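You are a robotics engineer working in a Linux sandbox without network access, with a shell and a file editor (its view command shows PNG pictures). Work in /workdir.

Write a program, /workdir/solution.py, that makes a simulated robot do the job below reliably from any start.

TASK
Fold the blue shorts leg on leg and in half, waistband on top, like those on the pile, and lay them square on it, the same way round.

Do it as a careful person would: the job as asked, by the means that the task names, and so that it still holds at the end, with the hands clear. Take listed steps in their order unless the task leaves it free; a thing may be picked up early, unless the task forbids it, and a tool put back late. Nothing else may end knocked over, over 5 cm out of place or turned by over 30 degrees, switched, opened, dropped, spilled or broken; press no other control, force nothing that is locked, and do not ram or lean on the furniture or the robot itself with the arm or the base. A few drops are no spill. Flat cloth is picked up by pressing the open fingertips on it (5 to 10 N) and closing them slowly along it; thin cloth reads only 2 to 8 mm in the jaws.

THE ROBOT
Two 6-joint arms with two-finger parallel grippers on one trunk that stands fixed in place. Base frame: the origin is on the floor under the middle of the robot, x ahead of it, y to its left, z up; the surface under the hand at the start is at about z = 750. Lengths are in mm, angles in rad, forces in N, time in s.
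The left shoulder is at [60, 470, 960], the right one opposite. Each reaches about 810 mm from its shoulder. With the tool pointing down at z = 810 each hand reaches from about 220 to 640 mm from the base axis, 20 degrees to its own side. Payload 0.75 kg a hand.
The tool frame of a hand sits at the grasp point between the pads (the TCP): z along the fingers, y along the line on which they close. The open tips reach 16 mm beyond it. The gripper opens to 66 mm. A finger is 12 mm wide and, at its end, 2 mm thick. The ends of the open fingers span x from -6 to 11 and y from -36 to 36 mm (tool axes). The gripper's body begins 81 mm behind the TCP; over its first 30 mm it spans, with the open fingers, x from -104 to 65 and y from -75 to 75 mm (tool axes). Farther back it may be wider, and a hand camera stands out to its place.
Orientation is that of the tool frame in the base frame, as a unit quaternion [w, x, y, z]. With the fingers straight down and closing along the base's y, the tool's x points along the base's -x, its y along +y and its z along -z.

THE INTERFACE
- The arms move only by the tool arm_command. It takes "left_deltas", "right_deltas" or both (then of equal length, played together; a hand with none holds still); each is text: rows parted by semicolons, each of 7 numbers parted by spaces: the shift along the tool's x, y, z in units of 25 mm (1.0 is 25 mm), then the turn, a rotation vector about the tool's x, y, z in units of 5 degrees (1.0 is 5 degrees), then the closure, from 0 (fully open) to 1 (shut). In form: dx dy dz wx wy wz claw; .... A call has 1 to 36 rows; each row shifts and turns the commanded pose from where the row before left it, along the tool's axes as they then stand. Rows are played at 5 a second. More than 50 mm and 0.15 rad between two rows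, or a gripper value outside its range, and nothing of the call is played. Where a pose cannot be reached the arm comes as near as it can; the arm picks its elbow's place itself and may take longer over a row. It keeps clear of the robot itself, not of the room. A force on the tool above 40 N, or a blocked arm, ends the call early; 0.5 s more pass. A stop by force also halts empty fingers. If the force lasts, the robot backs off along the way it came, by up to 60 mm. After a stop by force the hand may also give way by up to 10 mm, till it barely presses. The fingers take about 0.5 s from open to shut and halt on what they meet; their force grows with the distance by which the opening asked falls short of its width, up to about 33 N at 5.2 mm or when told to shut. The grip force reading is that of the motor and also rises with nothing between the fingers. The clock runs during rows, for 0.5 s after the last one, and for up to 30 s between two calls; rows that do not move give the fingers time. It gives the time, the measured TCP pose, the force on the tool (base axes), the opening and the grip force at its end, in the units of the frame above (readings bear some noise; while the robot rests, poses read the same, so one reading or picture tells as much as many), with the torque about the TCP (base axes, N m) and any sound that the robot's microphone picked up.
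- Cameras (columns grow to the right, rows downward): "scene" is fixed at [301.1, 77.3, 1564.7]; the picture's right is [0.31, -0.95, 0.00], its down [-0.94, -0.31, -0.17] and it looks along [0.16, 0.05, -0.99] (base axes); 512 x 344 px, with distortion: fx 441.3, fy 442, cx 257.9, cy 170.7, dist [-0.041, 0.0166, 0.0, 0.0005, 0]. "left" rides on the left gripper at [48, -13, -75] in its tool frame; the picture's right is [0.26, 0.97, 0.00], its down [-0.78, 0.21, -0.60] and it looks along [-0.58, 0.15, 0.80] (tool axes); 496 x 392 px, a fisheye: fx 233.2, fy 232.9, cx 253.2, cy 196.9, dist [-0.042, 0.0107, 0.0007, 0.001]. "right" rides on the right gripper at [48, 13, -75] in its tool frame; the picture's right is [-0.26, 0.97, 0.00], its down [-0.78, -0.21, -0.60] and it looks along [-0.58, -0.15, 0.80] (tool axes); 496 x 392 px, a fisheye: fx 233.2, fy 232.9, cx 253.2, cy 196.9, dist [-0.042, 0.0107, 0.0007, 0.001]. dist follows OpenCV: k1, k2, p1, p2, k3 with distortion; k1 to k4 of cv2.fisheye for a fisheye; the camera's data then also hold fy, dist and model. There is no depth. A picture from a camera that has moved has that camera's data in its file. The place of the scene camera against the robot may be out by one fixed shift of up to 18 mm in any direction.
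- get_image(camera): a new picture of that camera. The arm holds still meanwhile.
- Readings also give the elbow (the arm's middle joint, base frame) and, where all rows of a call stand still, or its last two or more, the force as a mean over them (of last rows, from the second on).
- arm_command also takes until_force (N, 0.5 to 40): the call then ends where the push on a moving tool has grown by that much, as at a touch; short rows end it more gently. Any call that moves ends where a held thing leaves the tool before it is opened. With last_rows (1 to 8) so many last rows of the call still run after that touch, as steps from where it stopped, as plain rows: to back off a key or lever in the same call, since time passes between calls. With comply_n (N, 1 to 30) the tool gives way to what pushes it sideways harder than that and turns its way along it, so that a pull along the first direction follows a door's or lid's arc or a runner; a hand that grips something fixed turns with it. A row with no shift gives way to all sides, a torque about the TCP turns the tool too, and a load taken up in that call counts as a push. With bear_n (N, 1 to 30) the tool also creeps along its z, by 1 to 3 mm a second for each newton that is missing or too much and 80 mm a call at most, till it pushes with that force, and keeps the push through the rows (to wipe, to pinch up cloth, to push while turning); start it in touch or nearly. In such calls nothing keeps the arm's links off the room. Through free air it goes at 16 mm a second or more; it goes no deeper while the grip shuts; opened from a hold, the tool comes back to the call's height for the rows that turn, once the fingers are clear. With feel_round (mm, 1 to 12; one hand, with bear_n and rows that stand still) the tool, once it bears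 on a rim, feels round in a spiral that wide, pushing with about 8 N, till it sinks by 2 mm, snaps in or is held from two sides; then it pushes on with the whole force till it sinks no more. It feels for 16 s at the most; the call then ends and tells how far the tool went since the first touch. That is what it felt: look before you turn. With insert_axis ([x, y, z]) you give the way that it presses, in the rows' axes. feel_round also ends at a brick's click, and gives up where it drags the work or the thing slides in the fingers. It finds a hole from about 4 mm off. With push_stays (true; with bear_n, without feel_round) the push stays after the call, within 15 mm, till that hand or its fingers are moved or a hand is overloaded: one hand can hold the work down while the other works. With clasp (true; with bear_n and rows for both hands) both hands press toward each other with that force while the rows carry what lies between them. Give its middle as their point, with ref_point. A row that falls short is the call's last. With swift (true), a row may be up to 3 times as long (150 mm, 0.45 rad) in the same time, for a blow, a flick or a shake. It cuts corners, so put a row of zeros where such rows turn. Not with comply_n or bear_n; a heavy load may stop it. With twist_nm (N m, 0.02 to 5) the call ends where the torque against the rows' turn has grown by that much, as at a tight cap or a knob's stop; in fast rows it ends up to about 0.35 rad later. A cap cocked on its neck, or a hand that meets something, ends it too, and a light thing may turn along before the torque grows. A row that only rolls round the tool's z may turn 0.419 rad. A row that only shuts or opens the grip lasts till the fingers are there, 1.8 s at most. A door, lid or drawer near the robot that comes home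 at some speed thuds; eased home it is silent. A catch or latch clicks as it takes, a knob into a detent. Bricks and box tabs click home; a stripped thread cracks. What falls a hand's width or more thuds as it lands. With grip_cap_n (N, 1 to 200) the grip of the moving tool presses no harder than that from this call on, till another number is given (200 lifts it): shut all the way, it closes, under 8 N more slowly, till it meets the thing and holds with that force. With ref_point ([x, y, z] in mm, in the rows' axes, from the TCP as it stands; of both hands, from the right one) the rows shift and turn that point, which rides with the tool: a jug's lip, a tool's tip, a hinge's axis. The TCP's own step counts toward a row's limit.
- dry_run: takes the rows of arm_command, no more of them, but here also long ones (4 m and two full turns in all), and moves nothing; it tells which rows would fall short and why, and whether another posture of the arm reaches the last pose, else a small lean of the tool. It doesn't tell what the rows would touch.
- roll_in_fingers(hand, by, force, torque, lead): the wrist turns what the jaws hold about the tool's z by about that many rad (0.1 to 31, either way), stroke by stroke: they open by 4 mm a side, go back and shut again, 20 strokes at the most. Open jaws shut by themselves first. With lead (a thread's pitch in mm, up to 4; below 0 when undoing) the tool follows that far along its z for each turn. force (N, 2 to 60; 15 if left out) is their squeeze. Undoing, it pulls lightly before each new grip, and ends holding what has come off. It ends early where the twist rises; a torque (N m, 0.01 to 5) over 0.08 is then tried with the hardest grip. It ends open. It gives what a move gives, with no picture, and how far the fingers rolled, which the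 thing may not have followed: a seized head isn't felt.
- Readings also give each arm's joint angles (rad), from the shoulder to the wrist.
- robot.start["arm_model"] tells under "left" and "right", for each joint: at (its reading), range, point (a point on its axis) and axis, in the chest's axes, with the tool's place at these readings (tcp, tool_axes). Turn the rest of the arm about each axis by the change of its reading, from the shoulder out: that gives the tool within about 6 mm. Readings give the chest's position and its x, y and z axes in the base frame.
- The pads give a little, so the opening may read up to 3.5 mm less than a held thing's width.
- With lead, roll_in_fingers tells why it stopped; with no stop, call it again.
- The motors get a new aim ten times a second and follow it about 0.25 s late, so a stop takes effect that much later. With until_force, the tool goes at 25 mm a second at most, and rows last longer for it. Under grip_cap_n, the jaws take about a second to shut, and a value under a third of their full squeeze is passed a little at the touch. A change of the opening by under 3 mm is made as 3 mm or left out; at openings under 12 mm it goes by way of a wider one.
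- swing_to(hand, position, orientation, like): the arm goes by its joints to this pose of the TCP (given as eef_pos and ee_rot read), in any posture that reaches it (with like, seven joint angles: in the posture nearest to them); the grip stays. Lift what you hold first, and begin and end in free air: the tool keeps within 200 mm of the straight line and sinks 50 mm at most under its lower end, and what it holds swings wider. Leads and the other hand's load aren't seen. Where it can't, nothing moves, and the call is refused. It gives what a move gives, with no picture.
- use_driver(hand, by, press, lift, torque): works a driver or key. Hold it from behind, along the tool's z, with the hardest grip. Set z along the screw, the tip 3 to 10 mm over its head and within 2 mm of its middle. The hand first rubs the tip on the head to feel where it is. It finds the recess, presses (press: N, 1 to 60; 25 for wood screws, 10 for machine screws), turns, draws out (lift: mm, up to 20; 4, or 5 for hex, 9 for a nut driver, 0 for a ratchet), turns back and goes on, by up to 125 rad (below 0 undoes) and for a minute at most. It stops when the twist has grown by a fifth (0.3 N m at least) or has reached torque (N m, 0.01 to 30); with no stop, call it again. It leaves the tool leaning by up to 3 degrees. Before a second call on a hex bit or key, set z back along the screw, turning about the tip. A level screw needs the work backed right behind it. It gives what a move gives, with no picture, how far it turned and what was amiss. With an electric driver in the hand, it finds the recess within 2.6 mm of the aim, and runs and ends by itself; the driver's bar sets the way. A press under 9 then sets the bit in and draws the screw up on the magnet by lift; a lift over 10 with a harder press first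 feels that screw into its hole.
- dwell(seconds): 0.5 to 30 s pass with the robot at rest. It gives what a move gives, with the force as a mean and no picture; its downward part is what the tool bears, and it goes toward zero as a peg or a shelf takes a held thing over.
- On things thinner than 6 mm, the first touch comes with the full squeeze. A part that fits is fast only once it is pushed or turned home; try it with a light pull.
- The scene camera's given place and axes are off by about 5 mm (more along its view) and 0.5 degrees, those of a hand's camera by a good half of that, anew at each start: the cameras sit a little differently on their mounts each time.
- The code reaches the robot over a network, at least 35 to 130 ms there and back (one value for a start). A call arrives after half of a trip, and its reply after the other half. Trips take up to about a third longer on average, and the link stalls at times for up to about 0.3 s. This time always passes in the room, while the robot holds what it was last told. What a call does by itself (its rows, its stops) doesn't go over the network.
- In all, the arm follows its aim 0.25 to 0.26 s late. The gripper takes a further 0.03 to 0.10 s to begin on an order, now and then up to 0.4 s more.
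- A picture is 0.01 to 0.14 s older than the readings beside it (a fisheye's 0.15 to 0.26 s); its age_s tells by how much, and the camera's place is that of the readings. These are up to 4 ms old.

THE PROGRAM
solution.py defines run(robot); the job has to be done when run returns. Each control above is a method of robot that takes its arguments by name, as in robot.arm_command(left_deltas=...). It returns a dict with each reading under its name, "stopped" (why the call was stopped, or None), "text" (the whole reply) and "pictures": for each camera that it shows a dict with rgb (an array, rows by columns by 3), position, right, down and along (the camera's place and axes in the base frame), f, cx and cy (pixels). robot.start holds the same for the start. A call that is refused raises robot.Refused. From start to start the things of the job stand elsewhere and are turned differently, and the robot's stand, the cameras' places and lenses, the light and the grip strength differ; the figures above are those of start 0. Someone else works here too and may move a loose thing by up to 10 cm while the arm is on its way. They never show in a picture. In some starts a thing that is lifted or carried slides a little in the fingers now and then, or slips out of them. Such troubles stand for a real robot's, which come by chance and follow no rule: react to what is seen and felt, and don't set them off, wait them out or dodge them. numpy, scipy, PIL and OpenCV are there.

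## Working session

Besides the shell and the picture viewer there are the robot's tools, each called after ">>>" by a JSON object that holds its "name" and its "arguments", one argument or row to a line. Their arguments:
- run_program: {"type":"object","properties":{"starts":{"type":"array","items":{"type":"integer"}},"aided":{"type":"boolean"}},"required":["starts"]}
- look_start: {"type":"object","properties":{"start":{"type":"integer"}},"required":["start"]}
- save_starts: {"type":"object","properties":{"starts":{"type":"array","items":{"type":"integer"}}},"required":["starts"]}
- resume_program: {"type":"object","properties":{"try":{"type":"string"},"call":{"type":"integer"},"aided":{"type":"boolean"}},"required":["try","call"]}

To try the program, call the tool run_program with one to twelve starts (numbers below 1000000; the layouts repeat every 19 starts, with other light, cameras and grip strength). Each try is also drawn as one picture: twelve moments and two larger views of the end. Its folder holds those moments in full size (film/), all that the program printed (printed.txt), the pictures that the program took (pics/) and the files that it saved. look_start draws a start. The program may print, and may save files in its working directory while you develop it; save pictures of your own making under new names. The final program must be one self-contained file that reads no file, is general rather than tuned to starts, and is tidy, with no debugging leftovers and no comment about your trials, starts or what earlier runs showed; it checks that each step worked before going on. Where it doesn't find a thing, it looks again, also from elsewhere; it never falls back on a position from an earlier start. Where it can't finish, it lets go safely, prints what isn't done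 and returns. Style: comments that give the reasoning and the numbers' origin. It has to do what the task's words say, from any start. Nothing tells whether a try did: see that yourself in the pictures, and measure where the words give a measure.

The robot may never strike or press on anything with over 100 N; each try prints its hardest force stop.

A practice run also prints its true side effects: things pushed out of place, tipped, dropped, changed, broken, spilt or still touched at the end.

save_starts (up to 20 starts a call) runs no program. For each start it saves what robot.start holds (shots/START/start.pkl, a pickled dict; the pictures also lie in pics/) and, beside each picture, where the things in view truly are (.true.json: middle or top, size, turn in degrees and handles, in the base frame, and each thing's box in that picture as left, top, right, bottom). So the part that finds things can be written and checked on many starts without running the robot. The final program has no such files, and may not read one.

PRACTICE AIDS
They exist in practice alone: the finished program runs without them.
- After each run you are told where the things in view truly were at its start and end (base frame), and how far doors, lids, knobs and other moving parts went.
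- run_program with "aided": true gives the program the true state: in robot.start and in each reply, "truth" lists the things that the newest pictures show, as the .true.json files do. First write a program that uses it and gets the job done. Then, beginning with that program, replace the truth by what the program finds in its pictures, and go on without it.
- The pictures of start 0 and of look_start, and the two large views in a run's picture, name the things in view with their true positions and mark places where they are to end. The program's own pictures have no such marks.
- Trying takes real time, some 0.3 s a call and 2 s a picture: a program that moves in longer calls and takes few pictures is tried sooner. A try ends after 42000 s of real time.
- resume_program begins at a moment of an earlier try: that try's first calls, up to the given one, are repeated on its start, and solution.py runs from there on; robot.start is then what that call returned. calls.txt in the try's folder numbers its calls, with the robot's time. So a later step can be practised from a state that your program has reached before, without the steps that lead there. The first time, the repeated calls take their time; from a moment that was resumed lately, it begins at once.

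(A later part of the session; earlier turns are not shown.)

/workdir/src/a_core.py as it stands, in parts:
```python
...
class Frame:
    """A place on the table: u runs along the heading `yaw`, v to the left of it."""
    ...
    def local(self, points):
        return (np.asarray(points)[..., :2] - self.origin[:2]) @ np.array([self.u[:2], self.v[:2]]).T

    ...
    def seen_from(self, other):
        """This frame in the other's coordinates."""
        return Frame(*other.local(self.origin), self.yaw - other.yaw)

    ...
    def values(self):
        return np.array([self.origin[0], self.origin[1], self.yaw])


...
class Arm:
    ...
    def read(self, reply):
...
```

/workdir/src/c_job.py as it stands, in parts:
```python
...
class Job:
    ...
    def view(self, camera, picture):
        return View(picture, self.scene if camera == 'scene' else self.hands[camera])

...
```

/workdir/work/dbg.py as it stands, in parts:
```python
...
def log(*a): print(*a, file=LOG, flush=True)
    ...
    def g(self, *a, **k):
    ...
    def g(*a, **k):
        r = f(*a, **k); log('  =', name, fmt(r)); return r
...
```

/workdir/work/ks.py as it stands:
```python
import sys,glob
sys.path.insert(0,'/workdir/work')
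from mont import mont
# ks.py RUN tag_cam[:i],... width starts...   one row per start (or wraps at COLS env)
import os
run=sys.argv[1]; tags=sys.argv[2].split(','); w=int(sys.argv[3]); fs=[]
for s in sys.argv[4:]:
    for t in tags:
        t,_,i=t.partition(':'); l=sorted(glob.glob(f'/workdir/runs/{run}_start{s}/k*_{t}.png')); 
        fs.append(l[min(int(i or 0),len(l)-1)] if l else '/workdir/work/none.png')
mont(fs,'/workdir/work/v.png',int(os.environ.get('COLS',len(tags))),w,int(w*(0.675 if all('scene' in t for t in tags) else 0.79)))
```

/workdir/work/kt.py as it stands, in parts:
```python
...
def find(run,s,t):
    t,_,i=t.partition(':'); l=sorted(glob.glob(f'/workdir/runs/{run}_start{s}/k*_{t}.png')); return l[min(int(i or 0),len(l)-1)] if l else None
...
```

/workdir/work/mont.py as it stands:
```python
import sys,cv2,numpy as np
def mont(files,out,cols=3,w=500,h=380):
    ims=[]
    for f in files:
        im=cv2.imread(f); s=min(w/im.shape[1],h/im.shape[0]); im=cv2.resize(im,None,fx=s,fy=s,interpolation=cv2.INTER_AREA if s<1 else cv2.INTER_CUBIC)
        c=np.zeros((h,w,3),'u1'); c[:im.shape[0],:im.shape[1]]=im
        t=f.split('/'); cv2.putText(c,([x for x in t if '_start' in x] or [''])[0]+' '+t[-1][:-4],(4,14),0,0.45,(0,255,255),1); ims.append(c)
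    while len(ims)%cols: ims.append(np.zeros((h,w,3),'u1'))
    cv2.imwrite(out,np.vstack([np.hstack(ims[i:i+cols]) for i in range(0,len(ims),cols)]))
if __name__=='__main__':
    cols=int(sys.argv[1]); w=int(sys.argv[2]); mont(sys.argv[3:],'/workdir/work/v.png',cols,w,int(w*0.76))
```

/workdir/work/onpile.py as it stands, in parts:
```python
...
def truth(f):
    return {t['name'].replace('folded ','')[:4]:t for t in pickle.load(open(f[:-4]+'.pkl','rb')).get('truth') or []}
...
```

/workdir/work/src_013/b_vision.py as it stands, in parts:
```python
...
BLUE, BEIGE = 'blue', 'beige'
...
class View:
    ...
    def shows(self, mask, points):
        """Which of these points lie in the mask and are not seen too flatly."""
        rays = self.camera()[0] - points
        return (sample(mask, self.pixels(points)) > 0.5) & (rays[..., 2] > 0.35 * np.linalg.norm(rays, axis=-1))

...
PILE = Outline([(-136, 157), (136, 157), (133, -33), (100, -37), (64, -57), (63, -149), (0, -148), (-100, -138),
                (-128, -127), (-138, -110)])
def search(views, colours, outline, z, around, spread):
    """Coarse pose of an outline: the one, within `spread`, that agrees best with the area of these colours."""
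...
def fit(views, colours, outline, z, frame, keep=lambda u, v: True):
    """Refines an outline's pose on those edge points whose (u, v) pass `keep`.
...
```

View /workdir/work/v.png

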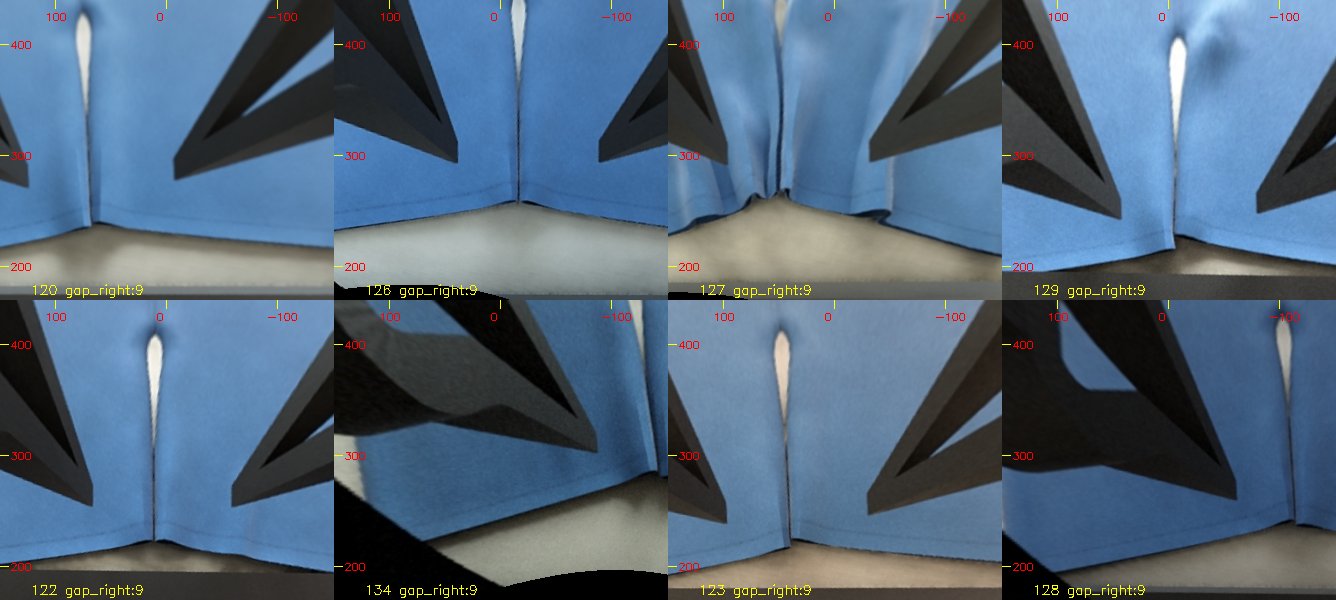

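```bash
cd /workdir/work; sed -n '1,/^top t/p' ../runs/014_start123/log.txt | cut -c1-200; grep -v '>>' ../runs/014_start123/text.txt | sed -n '26,44p' | cut -c1-200; python ks.py 014 seat_left,top_left,down_scene,piece_left 340 123 120
```

```text
(436, 56) 4 {'right': (230, -215)}
  = calibrate [196.1  38.9   3.6] [0.19, 0.16, 0.22]
  # survey blue  [[217, -274, 756], [180, 359, 757], [666, 268, 757], [688, -125, 760]] neck [677.0, 70.0, 753.0] top 767.0
  = calibrate [198.9  39.4   3.5] [0.19, 0.17, 0.26, 0.2, 0.19, 0.33, 0.1]
= survey t=6 [198.9  39.4   3.5]
touch t=10.4 l tip=[238. 187. 752.] off=[ 4. -4. 10.] F=[1. 1. 5.] gap=0.0 sq=24.6
touch t=14.0 r tip=[ 259. -100.  756.] off=[ 5.  8. 10.] F=[-2. -3. 14.] gap=0.0 sq=22.9
rise t=15.4 l tip=[244. 137. 752.] off=[6. 1. 9.] F=[-4.  9.  8.] gap=0.0 sq=25.6
rise t=15.4 r tip=[262. -50. 757.] off=[13.  2.  9.] F=[-3. -9. 10.] gap=0.0 sq=23.7
  # gap blue  [[197, -218, 752], [164, 300, 753], [657, 269, 755], [683, -126, 759]] neck [677.0, 70.0, 753.0] top 766.0
  # gap grey  [395.0, 616.0, 758.0] -2.0
  # gap beige [402.0, 630.0, 774.0] 1.0
= close_legs t=19 [249.   39.6 754. ]
touch t=25.3 r tip=[251.  41. 756.] off=[-3. 11.  7.] F=[-2. -5.  7.] gap=65.8 sq=0.2
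= gather t=34 True
pinch t=34.1 r tip=[253.  42. 757.] off=[-2. 12.  7.] F=[-2. -6.  8.] gap=3.5 sq=27.1
touch t=37.5 l tip=[589. 226. 753.] off=[ 1. -2.  8.] F=[-1.  1.  2.] gap=0.0 sq=25.2
rise t=39.4 l tip=[506. 322. 751.] off=[  5. -12.   7.] F=[10. -4.  4.] gap=0.0 sq=25.3
  # seat blue  [[243, -210, 763], [125, 272, 752], [560, 376, 755], [687, 2, 759]] neck [625.0, 188.0, 753.0] top 792.0
  = fit [172.2  32.6  19.4] n=91
= swing_waist t=42 [172.2  32.6  19.4]
touch t=48.1 l tip=[585. 175. 761.] off=[ 9. -3.  7.] F=[-4.  2.  2.] gap=66.1 sq=0.1
rise t=51.5 l tip=[587. 173. 754.] off=[11. -5.  8.] F=[-2.  0.  6.] gap=65.5 sq=0.1
= gather t=52 False
pinch t=52.5 l tip=[579. 179. 778.] off=[0. 0. 0.] F=[ 0. -1. -4.] gap=65.5 sq=0.0
touch t=57.9 l tip=[583. 175. 753.] off=[10. -0.  7.] F=[-14.   8.   8.] gap=65.5 sq=0.1
= gather t=62 True
pinch t=61.5 l tip=[586. 172. 753.] off=[13. -3.  7.] F=[-1. -0. 10.] gap=8.0 sq=28.7
top t=66.6 l tip=[676.  -8. 977.] off=[-4.  2. 24.] F=[ 4. -3.  2.] gap=4.5 sq=33.1
48.1 6 ['bear_n', 'insert_axis'] | l want=[574. 171. 763.] read=[583. 168. 762.] true=[585. 175. 761.] F=[-4.  2.  2.] gap=66.1
50.3 8 ['bear_n', 'insert_axis'] | l want=[574. 171. 754.] read=[584. 168. 754.] true=[586. 175. 753.] F=[-7.  3.  6.] gap=0.0
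51.5 1 [] | l want=[574. 171. 747.] read=[584. 166. 754.] true=[587. 173. 754.] F=[-2.  0.  6.] gap=65.5
52.5 2 [] | l want=[574. 171. 797.] read=[577. 171. 779.] true=[579. 179. 778.] F=[ 0. -1. -4.] gap=65.5
53.6 2 [] | l want=[580. 169. 767.] read=[587. 167. 787.] true=[589. 174. 786.] F=[ 5. -4.  3.] gap=65.5
54.4 1 [] | l want=[573. 172. 747.] read=[583. 171. 771.] true=[586. 178. 770.] F=[ 2. -1.  3.] gap=65.5
55.2 1 [] | l want=[570. 170. 743.] read=[580. 171. 765.] true=[582. 179. 764.] F=[-1.  2.  4.] gap=65.5
56.0 1 [] | l want=[571. 168. 744.] read=[578. 170. 764.] true=[580. 178. 763.] F=[-16.  10.   1.] gap=65.5
57.9 6 ['bear_n', 'insert_axis'] | l want=[571. 168. 744.] read=[580. 168. 754.] true=[583. 175. 753.] F=[-14.   8.   8.] gap=65.5
61.5 8 ['bear_n', 'insert_axis'] | l want=[571. 168. 747.] read=[584. 165. 754.] true=[586. 172. 753.] F=[-1. -0. 10.] gap=8.0
62.7 2 [] | l want=[584. 164. 815.] read=[583. 163. 791.] true=[585. 171. 789.] F=[10. -6. -4.] gap=6.6 | r want=[231.  35. 805.] read=[232.  39. 789.] true=[232.  42. 798.] F=[ 6. 15. -5.] gap=3.5
66.6 16 [] | l want=[684.  -8. 954.] read=[680.  -6. 978.] true=[676.  -8. 977.] F=[ 4. -3.  2.] gap=4.5 | r want=[ 391. -253. 1004.] read=[ 388. -255. 1010.] true=[ 389. -254. 1016.] F=[6. 4. 3.] gap
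69.8 9 ['swift'] | l want=[589. 242. 755.] read=[596. 241. 763.] true=[597. 249. 761.] F=[17. -7. -2.] gap=4.9 | r want=[222. 148. 741.] read=[226. 145. 758.] true=[226. 147. 769.] F=[ 0. -4.  5.] gap
75.6 1 [] | l want=[589. 242. 755.] read=[595. 242. 764.] true=[596. 250. 761.] F=[ 5. -2.  1.] gap=26.9 | r want=[222. 148. 741.] read=[223. 146. 756.] true=[223. 148. 768.] F=[-0. -1.  3.] gap=26.6
77.0 4 [] | l want=[580. 275. 790.] read=[583. 274. 795.] true=[584. 283. 793.] F=[17. -6. -2.] gap=26.9 | r want=[213. 182. 776.] read=[212. 178. 790.] true=[212. 181. 802.] F=[ -4. -20.   1.] gap=26
78.0 2 [] | l want=[580. 275. 865.] read=[582. 276. 866.] true=[583. 285. 864.] F=[ 0.  0. -4.] gap=26.9 | r want=[213. 182. 851.] read=[211. 177. 846.] true=[210. 179. 858.] F=[ 0. -1. -4.] gap=26.6
80.5 9 [] | l want=[337. 280. 981.] read=[336. 282. 989.] true=[341. 291. 988.] F=[ 8. -4.  1.] gap=65.8 | r want=[412. -45. 971.] read=[410. -47. 972.] true=[410. -45. 982.] F=[-2. -2. -5.] gap=65.5
85.2 13 [] | r want=[432.  20. 760.] read=[425.  29. 775.] true=[430.  30. 787.] F=[-10.  -9.   4.] gap=65.5
87.1 6 ['bear_n', 'insert_axis'] | r want=[432.  20. 760.] read=[426.  31. 757.] true=[432.  31. 768.] F=[-10.  -9.   4.] gap=65.5
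```

View /workdir/work/v.png

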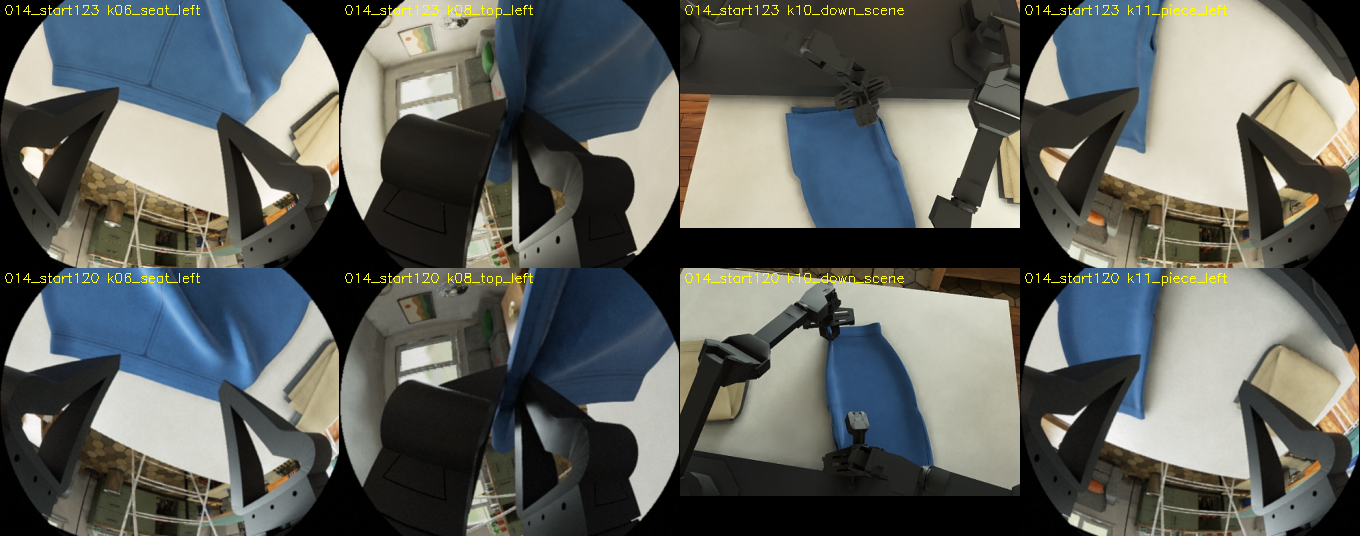

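```bash
cd /workdir/work; cat > t5.py <<'E'
from onpile import *
def num(s): return np.array([float(x) for x in re.findall(r'-?[\d.]+',s)])
ims=[]
for run in sys.argv[1:]:
  for d in sorted(glob.glob(f'/workdir/runs/{run}_start*')):
    s=d.split('start')[1]; t=open(d+'/log.txt').read()
    P=Frame(*num(re.search(r'= push_pile t=\d+ \[(.*?)\]',t).group(1)))
    v=view(find(run,s,'top2_scene')); S,seen=fit([v],[BEIGE],PILE,776,P)
    f=find(run,s,'down2_scene'); v=view(f); T=truth(f)
    tb=T.get('beig') or truth(find(run,s,'pile_left:1'))['beig']; F=Frame(*tb['centre'][:2],tb['yaw']+90)
    B,sb=fit([v],[BLUE],PILE,802,S,lambda u,v:u>-70)
    fs=sorted(glob.glob(d+'/k*.png')); i=[k for k,g in enumerate(fs) if 'down2' in g][-1]; e=truth([g for g in fs[i+1:] if g.endswith('left.png')][0])['blue']
    U,V=np.meshgrid(np.arange(200,-70,-2.),np.arange(215,-215,-2.),indexing='ij'); m=v.shows(v.blue,S.origin+U[...,None]*S.u+V[...,None]*S.v+[0,0,802])
    print(run,s,'hand-true',P.seen_from(F).values().round(),'scene-true',S.seen_from(F).values().round(),len(seen),'blue',B.seen_from(S).values().round(),len(sb),'box far %.0f left %.0f right %.0f'%(np.percentile(U[m],99.7),np.percentile(V[m],99.7),np.percentile(V[m],0.3)),'neck',F.local(T['blue']['neck']).round(),'->',F.local(e['neck']).round(), 'hem',F.local(e['own_corners'][0]).round())
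E
python t5.py 013 014
```

```text
013 119 hand-true [-1.  2.  0.] scene-true [ 0.  2. -0.] 100 blue [ 8. -0.  8.] 92 box far 138 left 167 right -147 neck [112. 166.] -> [110. 169.] hem [  43. -149.]
013 120 hand-true [ 2. -4.  0.] scene-true [ 3. -4.  0.] 95 blue [-16. -28.   0.] 59 box far 118 left 135 right -137 neck [120. 127.] -> [120. 127.] hem [  36. -108.]
013 121 hand-true [ 0. -2.  1.] scene-true [-1. -1.  1.] 58 blue [-2. -6.  1.] 45 box far 130 left 143 right -149 neck [132. 135.] -> [132. 136.] hem [  46. -148.]
013 122 hand-true [ 4. -1.  0.] scene-true [ 4. -2. -0.] 94 blue [10. -1.  4.] 84 box far 140 left 159 right -119 neck [139. 167.] -> [138. 152.] hem [  64. -124.]
013 123 hand-true [1. 0. 1.] scene-true [ 1. -0.  0.] 108 blue [  5. -94. -38.] 32 box far 166 left 145 right -191 neck [206. -62.] -> [206. -62.] hem [ 22. -98.]
013 125 hand-true [ 1. -1. -0.] scene-true [ 0. -0. -0.] 112 blue [ -4. -11.  -1.] 84 box far 130 left 143 right -135 neck [132. 134.] -> [132. 135.] hem [  42. -136.]
013 126 hand-true [ 3. -2.  0.] scene-true [ 3. -2.  0.] 105 blue [-5. -8.  2.] 73 box far 128 left 159 right -119 neck [122. 150.] -> [122. 141.] hem [ 63. -74.]
013 127 hand-true [13.  1.  0.] scene-true [12. -0.  0.] 135 blue [-6. -5.  1.] 76 box far 128 left 163 right -113 neck [125. 151.] -> [125. 141.] hem [ 65. -68.]
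013 128 hand-true [4. 1. 0.] scene-true [ 4.  1. -1.] 42 blue [24.  0.  4.] 53 box far 152 left 159 right -155 neck [149. 153.] -> [150. 149.] hem [  89. -151.]
013 129 hand-true [-4. -1. -0.] scene-true [-3. -0. -0.] 60 blue [-11.  13.  23.] 16 box far 110 left 109 right -149 neck [116.  75.] -> [117.  95.] hem [ 15. -97.]
013 134 hand-true [-4. -1. -0.] scene-true [-6. -2.  1.] 62 blue [  1. -15.  -1.] 66 box far 134 left 141 right -139 neck [132. 127.] -> [131. 123.] hem [  37. -140.]
013 136 hand-true [ 1.  2. -0.] scene-true [ 2. -1.  0.] 107 blue [-6. -8.  2.] 83 box far 126 left 151 right -155 neck [126. 151.] -> [125. 153.] hem [  31. -165.]
014 120 hand-true [ 2. -3.  0.] scene-true [ 2. -4.  1.] 89 blue [ -1. -11.   0.] 72 box far 136 left 145 right -147 neck [128. 152.] -> [129. 152.] hem [  50. -143.]
014 122 hand-true [ 4. -1.  0.] scene-true [ 4. -2. -0.] 80 blue [ 3. -8.  2.] 85 box far 134 left 147 right -141 neck [137. 154.] -> [138. 154.] hem [  47. -151.]
014 123 hand-true [1. 0. 1.] scene-true [ 0. -1.  0.] 122 blue [ 4. -4.  3.] 67 box far 136 left 153 right -135 neck [126. 150.] -> [127. 148.] hem [  58. -142.]
014 126 hand-true [ 2. -1.  0.] scene-true [ 2. -2.  0.] 115 blue [  3. -15.  -2.] 78 box far 140 left 141 right -145 neck [139. 129.] -> [141. 126.] hem [  63. -147.]
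014 127 hand-true [13.  1.  0.] scene-true [13. -1.  0.] 129 blue [10. -6.  3.] 70 box far 140 left 151 right -137 neck [139. 156.] -> [141. 157.] hem [  64. -145.]
014 128 hand-true [ 4. -0. -0.] scene-true [ 4. -0. -1.] 43 blue [ 9. -1.  4.] 57 box far 140 left 157 right -157 neck [135. 154.] -> [136. 150.] hem [  53. -159.]
014 129 hand-true [-3. -1. -1.] scene-true [-3. -1. -1.] 66 blue [12.  6.  8.] 67 box far 142 left 175 right -143 neck [131. 184.] -> [132. 183.] hem [  36. -134.]
014 134 hand-true [-4. -0.  0.] scene-true [-6. -1.  1.] 76 blue [  2. -10.  -2.] 63 box far 138 left 143 right -149 neck [136. 134.] -> [137. 133.] hem [  46. -150.]
```

```bash
cd /workdir/runs; for d in 01[234]_start*; do echo $d $(grep -E '^(pinch|top|down|top2|down2) t' $d/log.txt | sed -E 's/^(\w+) t=\S+ (.) .*gap=(\S+) sq=(\S+)/\1\2:\3\/\4/; s/pinch/P/; s/top/T/; s/down/D/' | sed -E 's/\.[0-9]$//' ); done | cut -c5-260; python3 - <<'E'
import glob,re
from collections import defaultdict
L=defaultdict(set)
for d in sorted(glob.glob('01[1234]_start*')):
    t=open(d+'/log.txt').read(); m=re.search(r'beige (\[.*?\] \S+)',t); n=int(d.split('start')[1])%19
    if m: L[n].add(m.group(1))
for n in sorted(L): print(n,L[n])
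E
```

```text
start100 Pr:4.2/33 Pl:7.3/13 Tl:7.0/12 Tr:4.2/32 Dl:7.3/12 Dr:4.2/33 Pr:6.0/17 Pl:2.3/33 T2l:2.3/32 T2r:5.2/32 D2l:2.3/32 D2r:6.0/33
start101 Pr:3.8/23 Pl:6.8/20 Tl:5.6/17 Tr:3.8/24 Dl:6.5/19 Dr:3.8/24 Pr:5.4/23 Pl:7.0/15 T2l:7.0/15 T2r:5.0/23 D2l:8.3/18 D2r:5.8/24
start102 Pr:4.9/32 Pl:4.5/33 Tl:4.3/32 Tr:4.7/33 Dl:4.3/32 Dr:4.7/32 Pr:5.9/32 Pl:2.0/21 T2l:2.0/21 T2r:5.8/32 D2l:2.0/21 D2r:6.7/33
start103 Pr:6.5/17 Pl:6.5/18 Tl:6.1/17 Tr:6.1/17 Dl:6.5/17 Dr:6.1/17 Pr:8.8/23 Pl:8.5/15 T2l:6.8/12 T2r:4.8/23 D2l:7.5/13 D2r:3.7/23
start104 Pr:3.5/29 Pl:6.7/24 Tl:6.0/22 Tr:3.5/29 Dl:6.2/23 Dr:3.6/29 Pr:4.8/29 Pl:4.8/28 T2l:4.1/29 T2r:4.3/29 D2l:4.3/28 D2r:4.9/29
start106 Pr:4.3/21 Pl:8.0/15 Tl:6.2/11 Tr:4.3/21 Dl:6.6/12 Dr:4.3/21 Pr:8.5/19 Pl:8.7/21 T2l:7.3/17 T2r:5.9/14 D2l:9.1/22 D2r:6.9/17
start107 Pr:5.0/24 Pl:7.6/10 Tl:7.0/8 Tr:4.9/25 Dl:7.6/10 Dr:4.9/25 Pr:4.7/24 Pl:7.7/15 T2l:6.5/11 T2r:4.5/24 D2l:7.6/14 D2r:5.6/25
start108 Pr:4.3/25 Pl:7.5/19 Tl:4.9/24 Tr:4.1/24 Dl:4.9/25 Dr:4.6/25 Pr:9.3/24 Pl:4.6/24 T2l:4.6/24 T2r:6.4/16 D2l:5.2/25 D2r:8.7/22
start109 Pr:4.3/22 Pl:6.5/11 Tl:5.0/22 Tr:4.3/22 Dl:5.0/22 Dr:4.3/22 Pr:3.7/22 Pl:8.4/18 T2l:7.4/14 T2r:3.7/21 D2l:9.3/18 D2r:3.7/22
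start110 Pr:5.5/6 Pl:5.7/30 Tl:5.2/30 Tr:5.2/5 Dl:5.5/30 Dr:5.0/5 Pr:6.9/18 Pl:2.8/21 T2l:2.7/20 T2r:4.9/30 D2l:2.7/21 D2r:5.7/29
start111 Pr:3.9/21 Pl:5.5/15 Tl:5.2/15 Tr:3.6/21 Dl:5.2/15 Dr:3.9/20 Pr:7.0/18 Pl:8.6/21 T2l:7.5/20 T2r:6.8/17 D2l:7.5/20 D2r:6.5/17
start117 Pr:4.1/33 Pl:5.1/30 Tl:4.6/28 Tr:4.1/33 Dl:4.6/28 Dr:4.1/33 Pr:4.4/33 Pl:4.6/21 T2l:3.5/33 T2r:3.7/33 D2l:3.5/32 D2r:3.5/32
start119 Pr:3.3/32 Pl:5.5/23 Tl:4.4/32 Tr:3.3/32 Dl:4.4/33 Dr:3.7/32 Pr:7.0/25 Pl:6.3/20 T2l:5.2/33 T2r:6.3/23 D2l:5.5/33 D2r:7.0/25
start120 Pr:4.3/26 Pl:6.8/21 Tl:4.7/16 Tr:4.3/25 Dl:5.0/17 Dr:4.3/26 Pr:6.8/20 Pl:2.8/26 T2l:2.5/27 T2r:6.2/18 D2l:2.5/25 D2r:6.5/18
start121 Pr:4.7/19 Pl:5.1/20 Tl:5.1/20 Tr:4.7/19 Dl:4.7/33 Dr:4.7/20 Pr:5.9/32 Pl:4.7/31 T2l:4.7/30 T2r:5.1/32 D2l:5.1/31 D2r:5.5/33
start122 Pr:4.8/32 Pl:7.1/14 Tl:6.4/12 Tr:4.5/33 Dl:6.9/14 Dr:4.5/32 Pr:4.9/32 Pl:8.0/23 T2l:5.5/32 T2r:4.8/32 D2l:6.6/33 D2r:5.7/33
start123 Pr:3.5/24 Pl:66.1/0 Pl:5.6/24 Tl:4.9/22 Tr:3.5/24 Dl:5.2/23 Dr:3.8/25 Pr:7.0/18 Pl:4.2/32 T2l:3.8/33 T2r:6.6/16 D2l:3.8/33 D2r:6.6/16
start125 Pr:3.8/32 Pl:5.0/20 Tl:5.0/21 Tr:3.8/33 Dl:5.0/21 Dr:3.8/33 Pr:11.4/31 Pl:6.5/32 T2l:6.1/32 T2r:6.5/14 D2l:6.8/32 D2r:6.8/15
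start126 Pr:4.2/23 Pl:4.9/23 Tl:4.9/22 Tr:4.2/22 Dl:4.9/22 Dr:4.5/23 Pr:6.6/18 Pl:7.0/11 T2l:6.3/10 T2r:6.3/16 D2l:5.9/9 D2r:7.3/20
start127 Pr:4.2/25 Pl:5.1/18 Tl:5.1/17 Tr:4.2/25 Dl:4.8/17 Dr:4.2/26 Pr:6.7/16 Pl:7.0/17 T2l:6.4/15 T2r:6.4/16 D2l:6.4/15 D2r:8.3/20
start128 Pr:65.9/0 Pr:4.8/22 Pl:7.8/18 Tl:6.1/14 Tr:4.8/23 Dl:6.7/15 Dr:4.6/22 Pr:7.8/12 Pl:65.9/0 Pl:1.7/15 T2l:1.7/15 T2r:7.1/11 D2l:1.7/15 D2r:8.2/23
start129 Pr:4.2/24 Pl:6.0/25 Tl:5.5/23 Tr:4.2/23 Dl:5.8/24 Dr:4.2/24 Pr:6.5/20 Pl:2.8/32 T2l:2.5/32 T2r:6.0/19 D2l:2.5/33 D2r:5.8/33
start134 Pr:3.8/32 Pl:5.1/29 Tl:4.8/27 Tr:3.8/32 Dl:4.8/28 Dr:3.8/33 Pr:3.8/33 Pl:6.7/22 T2l:6.4/21 T2r:3.2/33 D2l:6.1/20 D2r:3.8/33
start136 Pr:3.8/23 Pl:5.0/17 Tl:4.8/16 Tr:3.6/24 Dl:5.0/16 Dr:3.8/23 Pr:4.6/23 Pl:7.7/23 T2l:6.0/19 T2r:4.3/24 D2l:7.4/22 D2r:4.3/23
start120 Pr:4.3/26 Pl:7.1/20 Tl:5.9/16 Tr:4.3/26 Dl:5.9/17 Dr:4.3/26 Pl:3.1/20 Pr:6.5/21 T2l:2.8/20 T2r:6.2/20 D2l:2.8/20 D2r:6.5/21
start122 Pr:3.8/23 Pl:6.9/19 Tl:6.2/17 Tr:3.6/23 Dl:6.6/19 Dr:3.6/22 Pl:5.0/33 Pr:6.4/25 T2l:4.8/32 T2r:6.0/24 D2l:4.9/33 D2r:6.4/25
start123 Pr:3.5/27 Pl:65.5/0 Pl:8.0/28 Tl:4.5/33 Tr:3.5/26 Dl:4.9/33 Dr:3.5/27 Pl:7.0/25 Pr:7.3/11 T2l:7.0/24 T2r:6.6/9 D2l:6.6/23 D2r:7.7/12
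start126 Pr:3.8/23 Pl:4.9/22 Tl:4.5/23 Tr:3.8/23 Dl:4.5/22 Dr:3.8/22 Pl:8.0/15 Pr:7.7/21 T2l:6.3/10 T2r:6.6/18 D2l:7.7/13 D2r:8.0/22
start127 Pr:65.6/0 Pr:6.7/25 Pl:6.7/20 Tl:6.1/20 Tr:6.7/26 Dl:6.7/20 Dr:6.7/26 Pl:7.0/12 Pr:6.4/19 T2l:4.8/7 T2r:6.1/18 D2l:4.5/26 D2r:6.7/21
start128 Pr:4.2/22 Pl:7.3/15 Tl:4.6/22 Tr:4.2/23 Dl:4.6/23 Dr:4.4/22 Pl:6.5/12 Pr:10.5/22 T2l:6.1/12 T2r:4.6/23 D2l:6.1/23 D2r:6.3/23
start129 Pr:4.5/19 Pl:7.0/16 Tl:5.0/33 Tr:4.2/32 Dl:4.5/32 Dr:4.2/32 Pl:65.5/0 Pl:7.5/24 Pr:6.2/26 T2l:6.5/21 T2r:6.0/24 D2l:7.0/22 D2r:6.8/27
start134 Pr:3.5/32 Pl:6.1/25 Tl:5.8/24 Tr:3.5/33 Dl:6.1/25 Dr:3.5/33 Pl:3.8/32 Pr:7.4/20 T2l:3.5/32 T2r:6.4/17 D2l:3.8/32 D2r:7.0/19
1 {'[375.0, 459.0, 774.0] -92.0', '[375.0, 459.0, 774.0] -2.0'}
2 {'[424.0, 645.0, 774.0] -88.0'}
3 {'[504.0, 669.0, 774.0] -72.0', '[504.0, 669.0, 774.0] 18.0'}
5 {'[482.0, 640.0, 774.0] 7.0'}
6 {'[390.0, 616.0, 774.0] 13.0'}
7 {'[403.0, 601.0, 774.0] -67.0', '[403.0, 601.0, 774.0] 23.0'}
8 {'[365.0, 584.0, 774.0] 8.0', '[365.0, 584.0, 774.0] -82.0'}
9 {'[402.0, 630.0, 774.0] -89.0', '[402.0, 630.0, 774.0] 1.0'}
10 {'[427.0, 616.0, 774.0] -90.0'}
11 {'[400.0, 443.0, 774.0] -109.0', '[400.0, 443.0, 774.0] -19.0'}
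12 {'[376.0, 527.0, 774.0] -2.0', '[376.0, 527.0, 774.0] -92.0'}
13 {'[405.0, 628.0, 774.0] -13.0'}
14 {'[396.0, 483.0, 774.0] -11.0', '[396.0, 483.0, 774.0] -101.0'}
15 {'[426.0, 557.0, 774.0] -69.0', '[426.0, 557.0, 774.0] 21.0'}
16 {'[421.0, 560.0, 774.0] -86.0', '[421.0, 560.0, 774.0] 4.0'}
```

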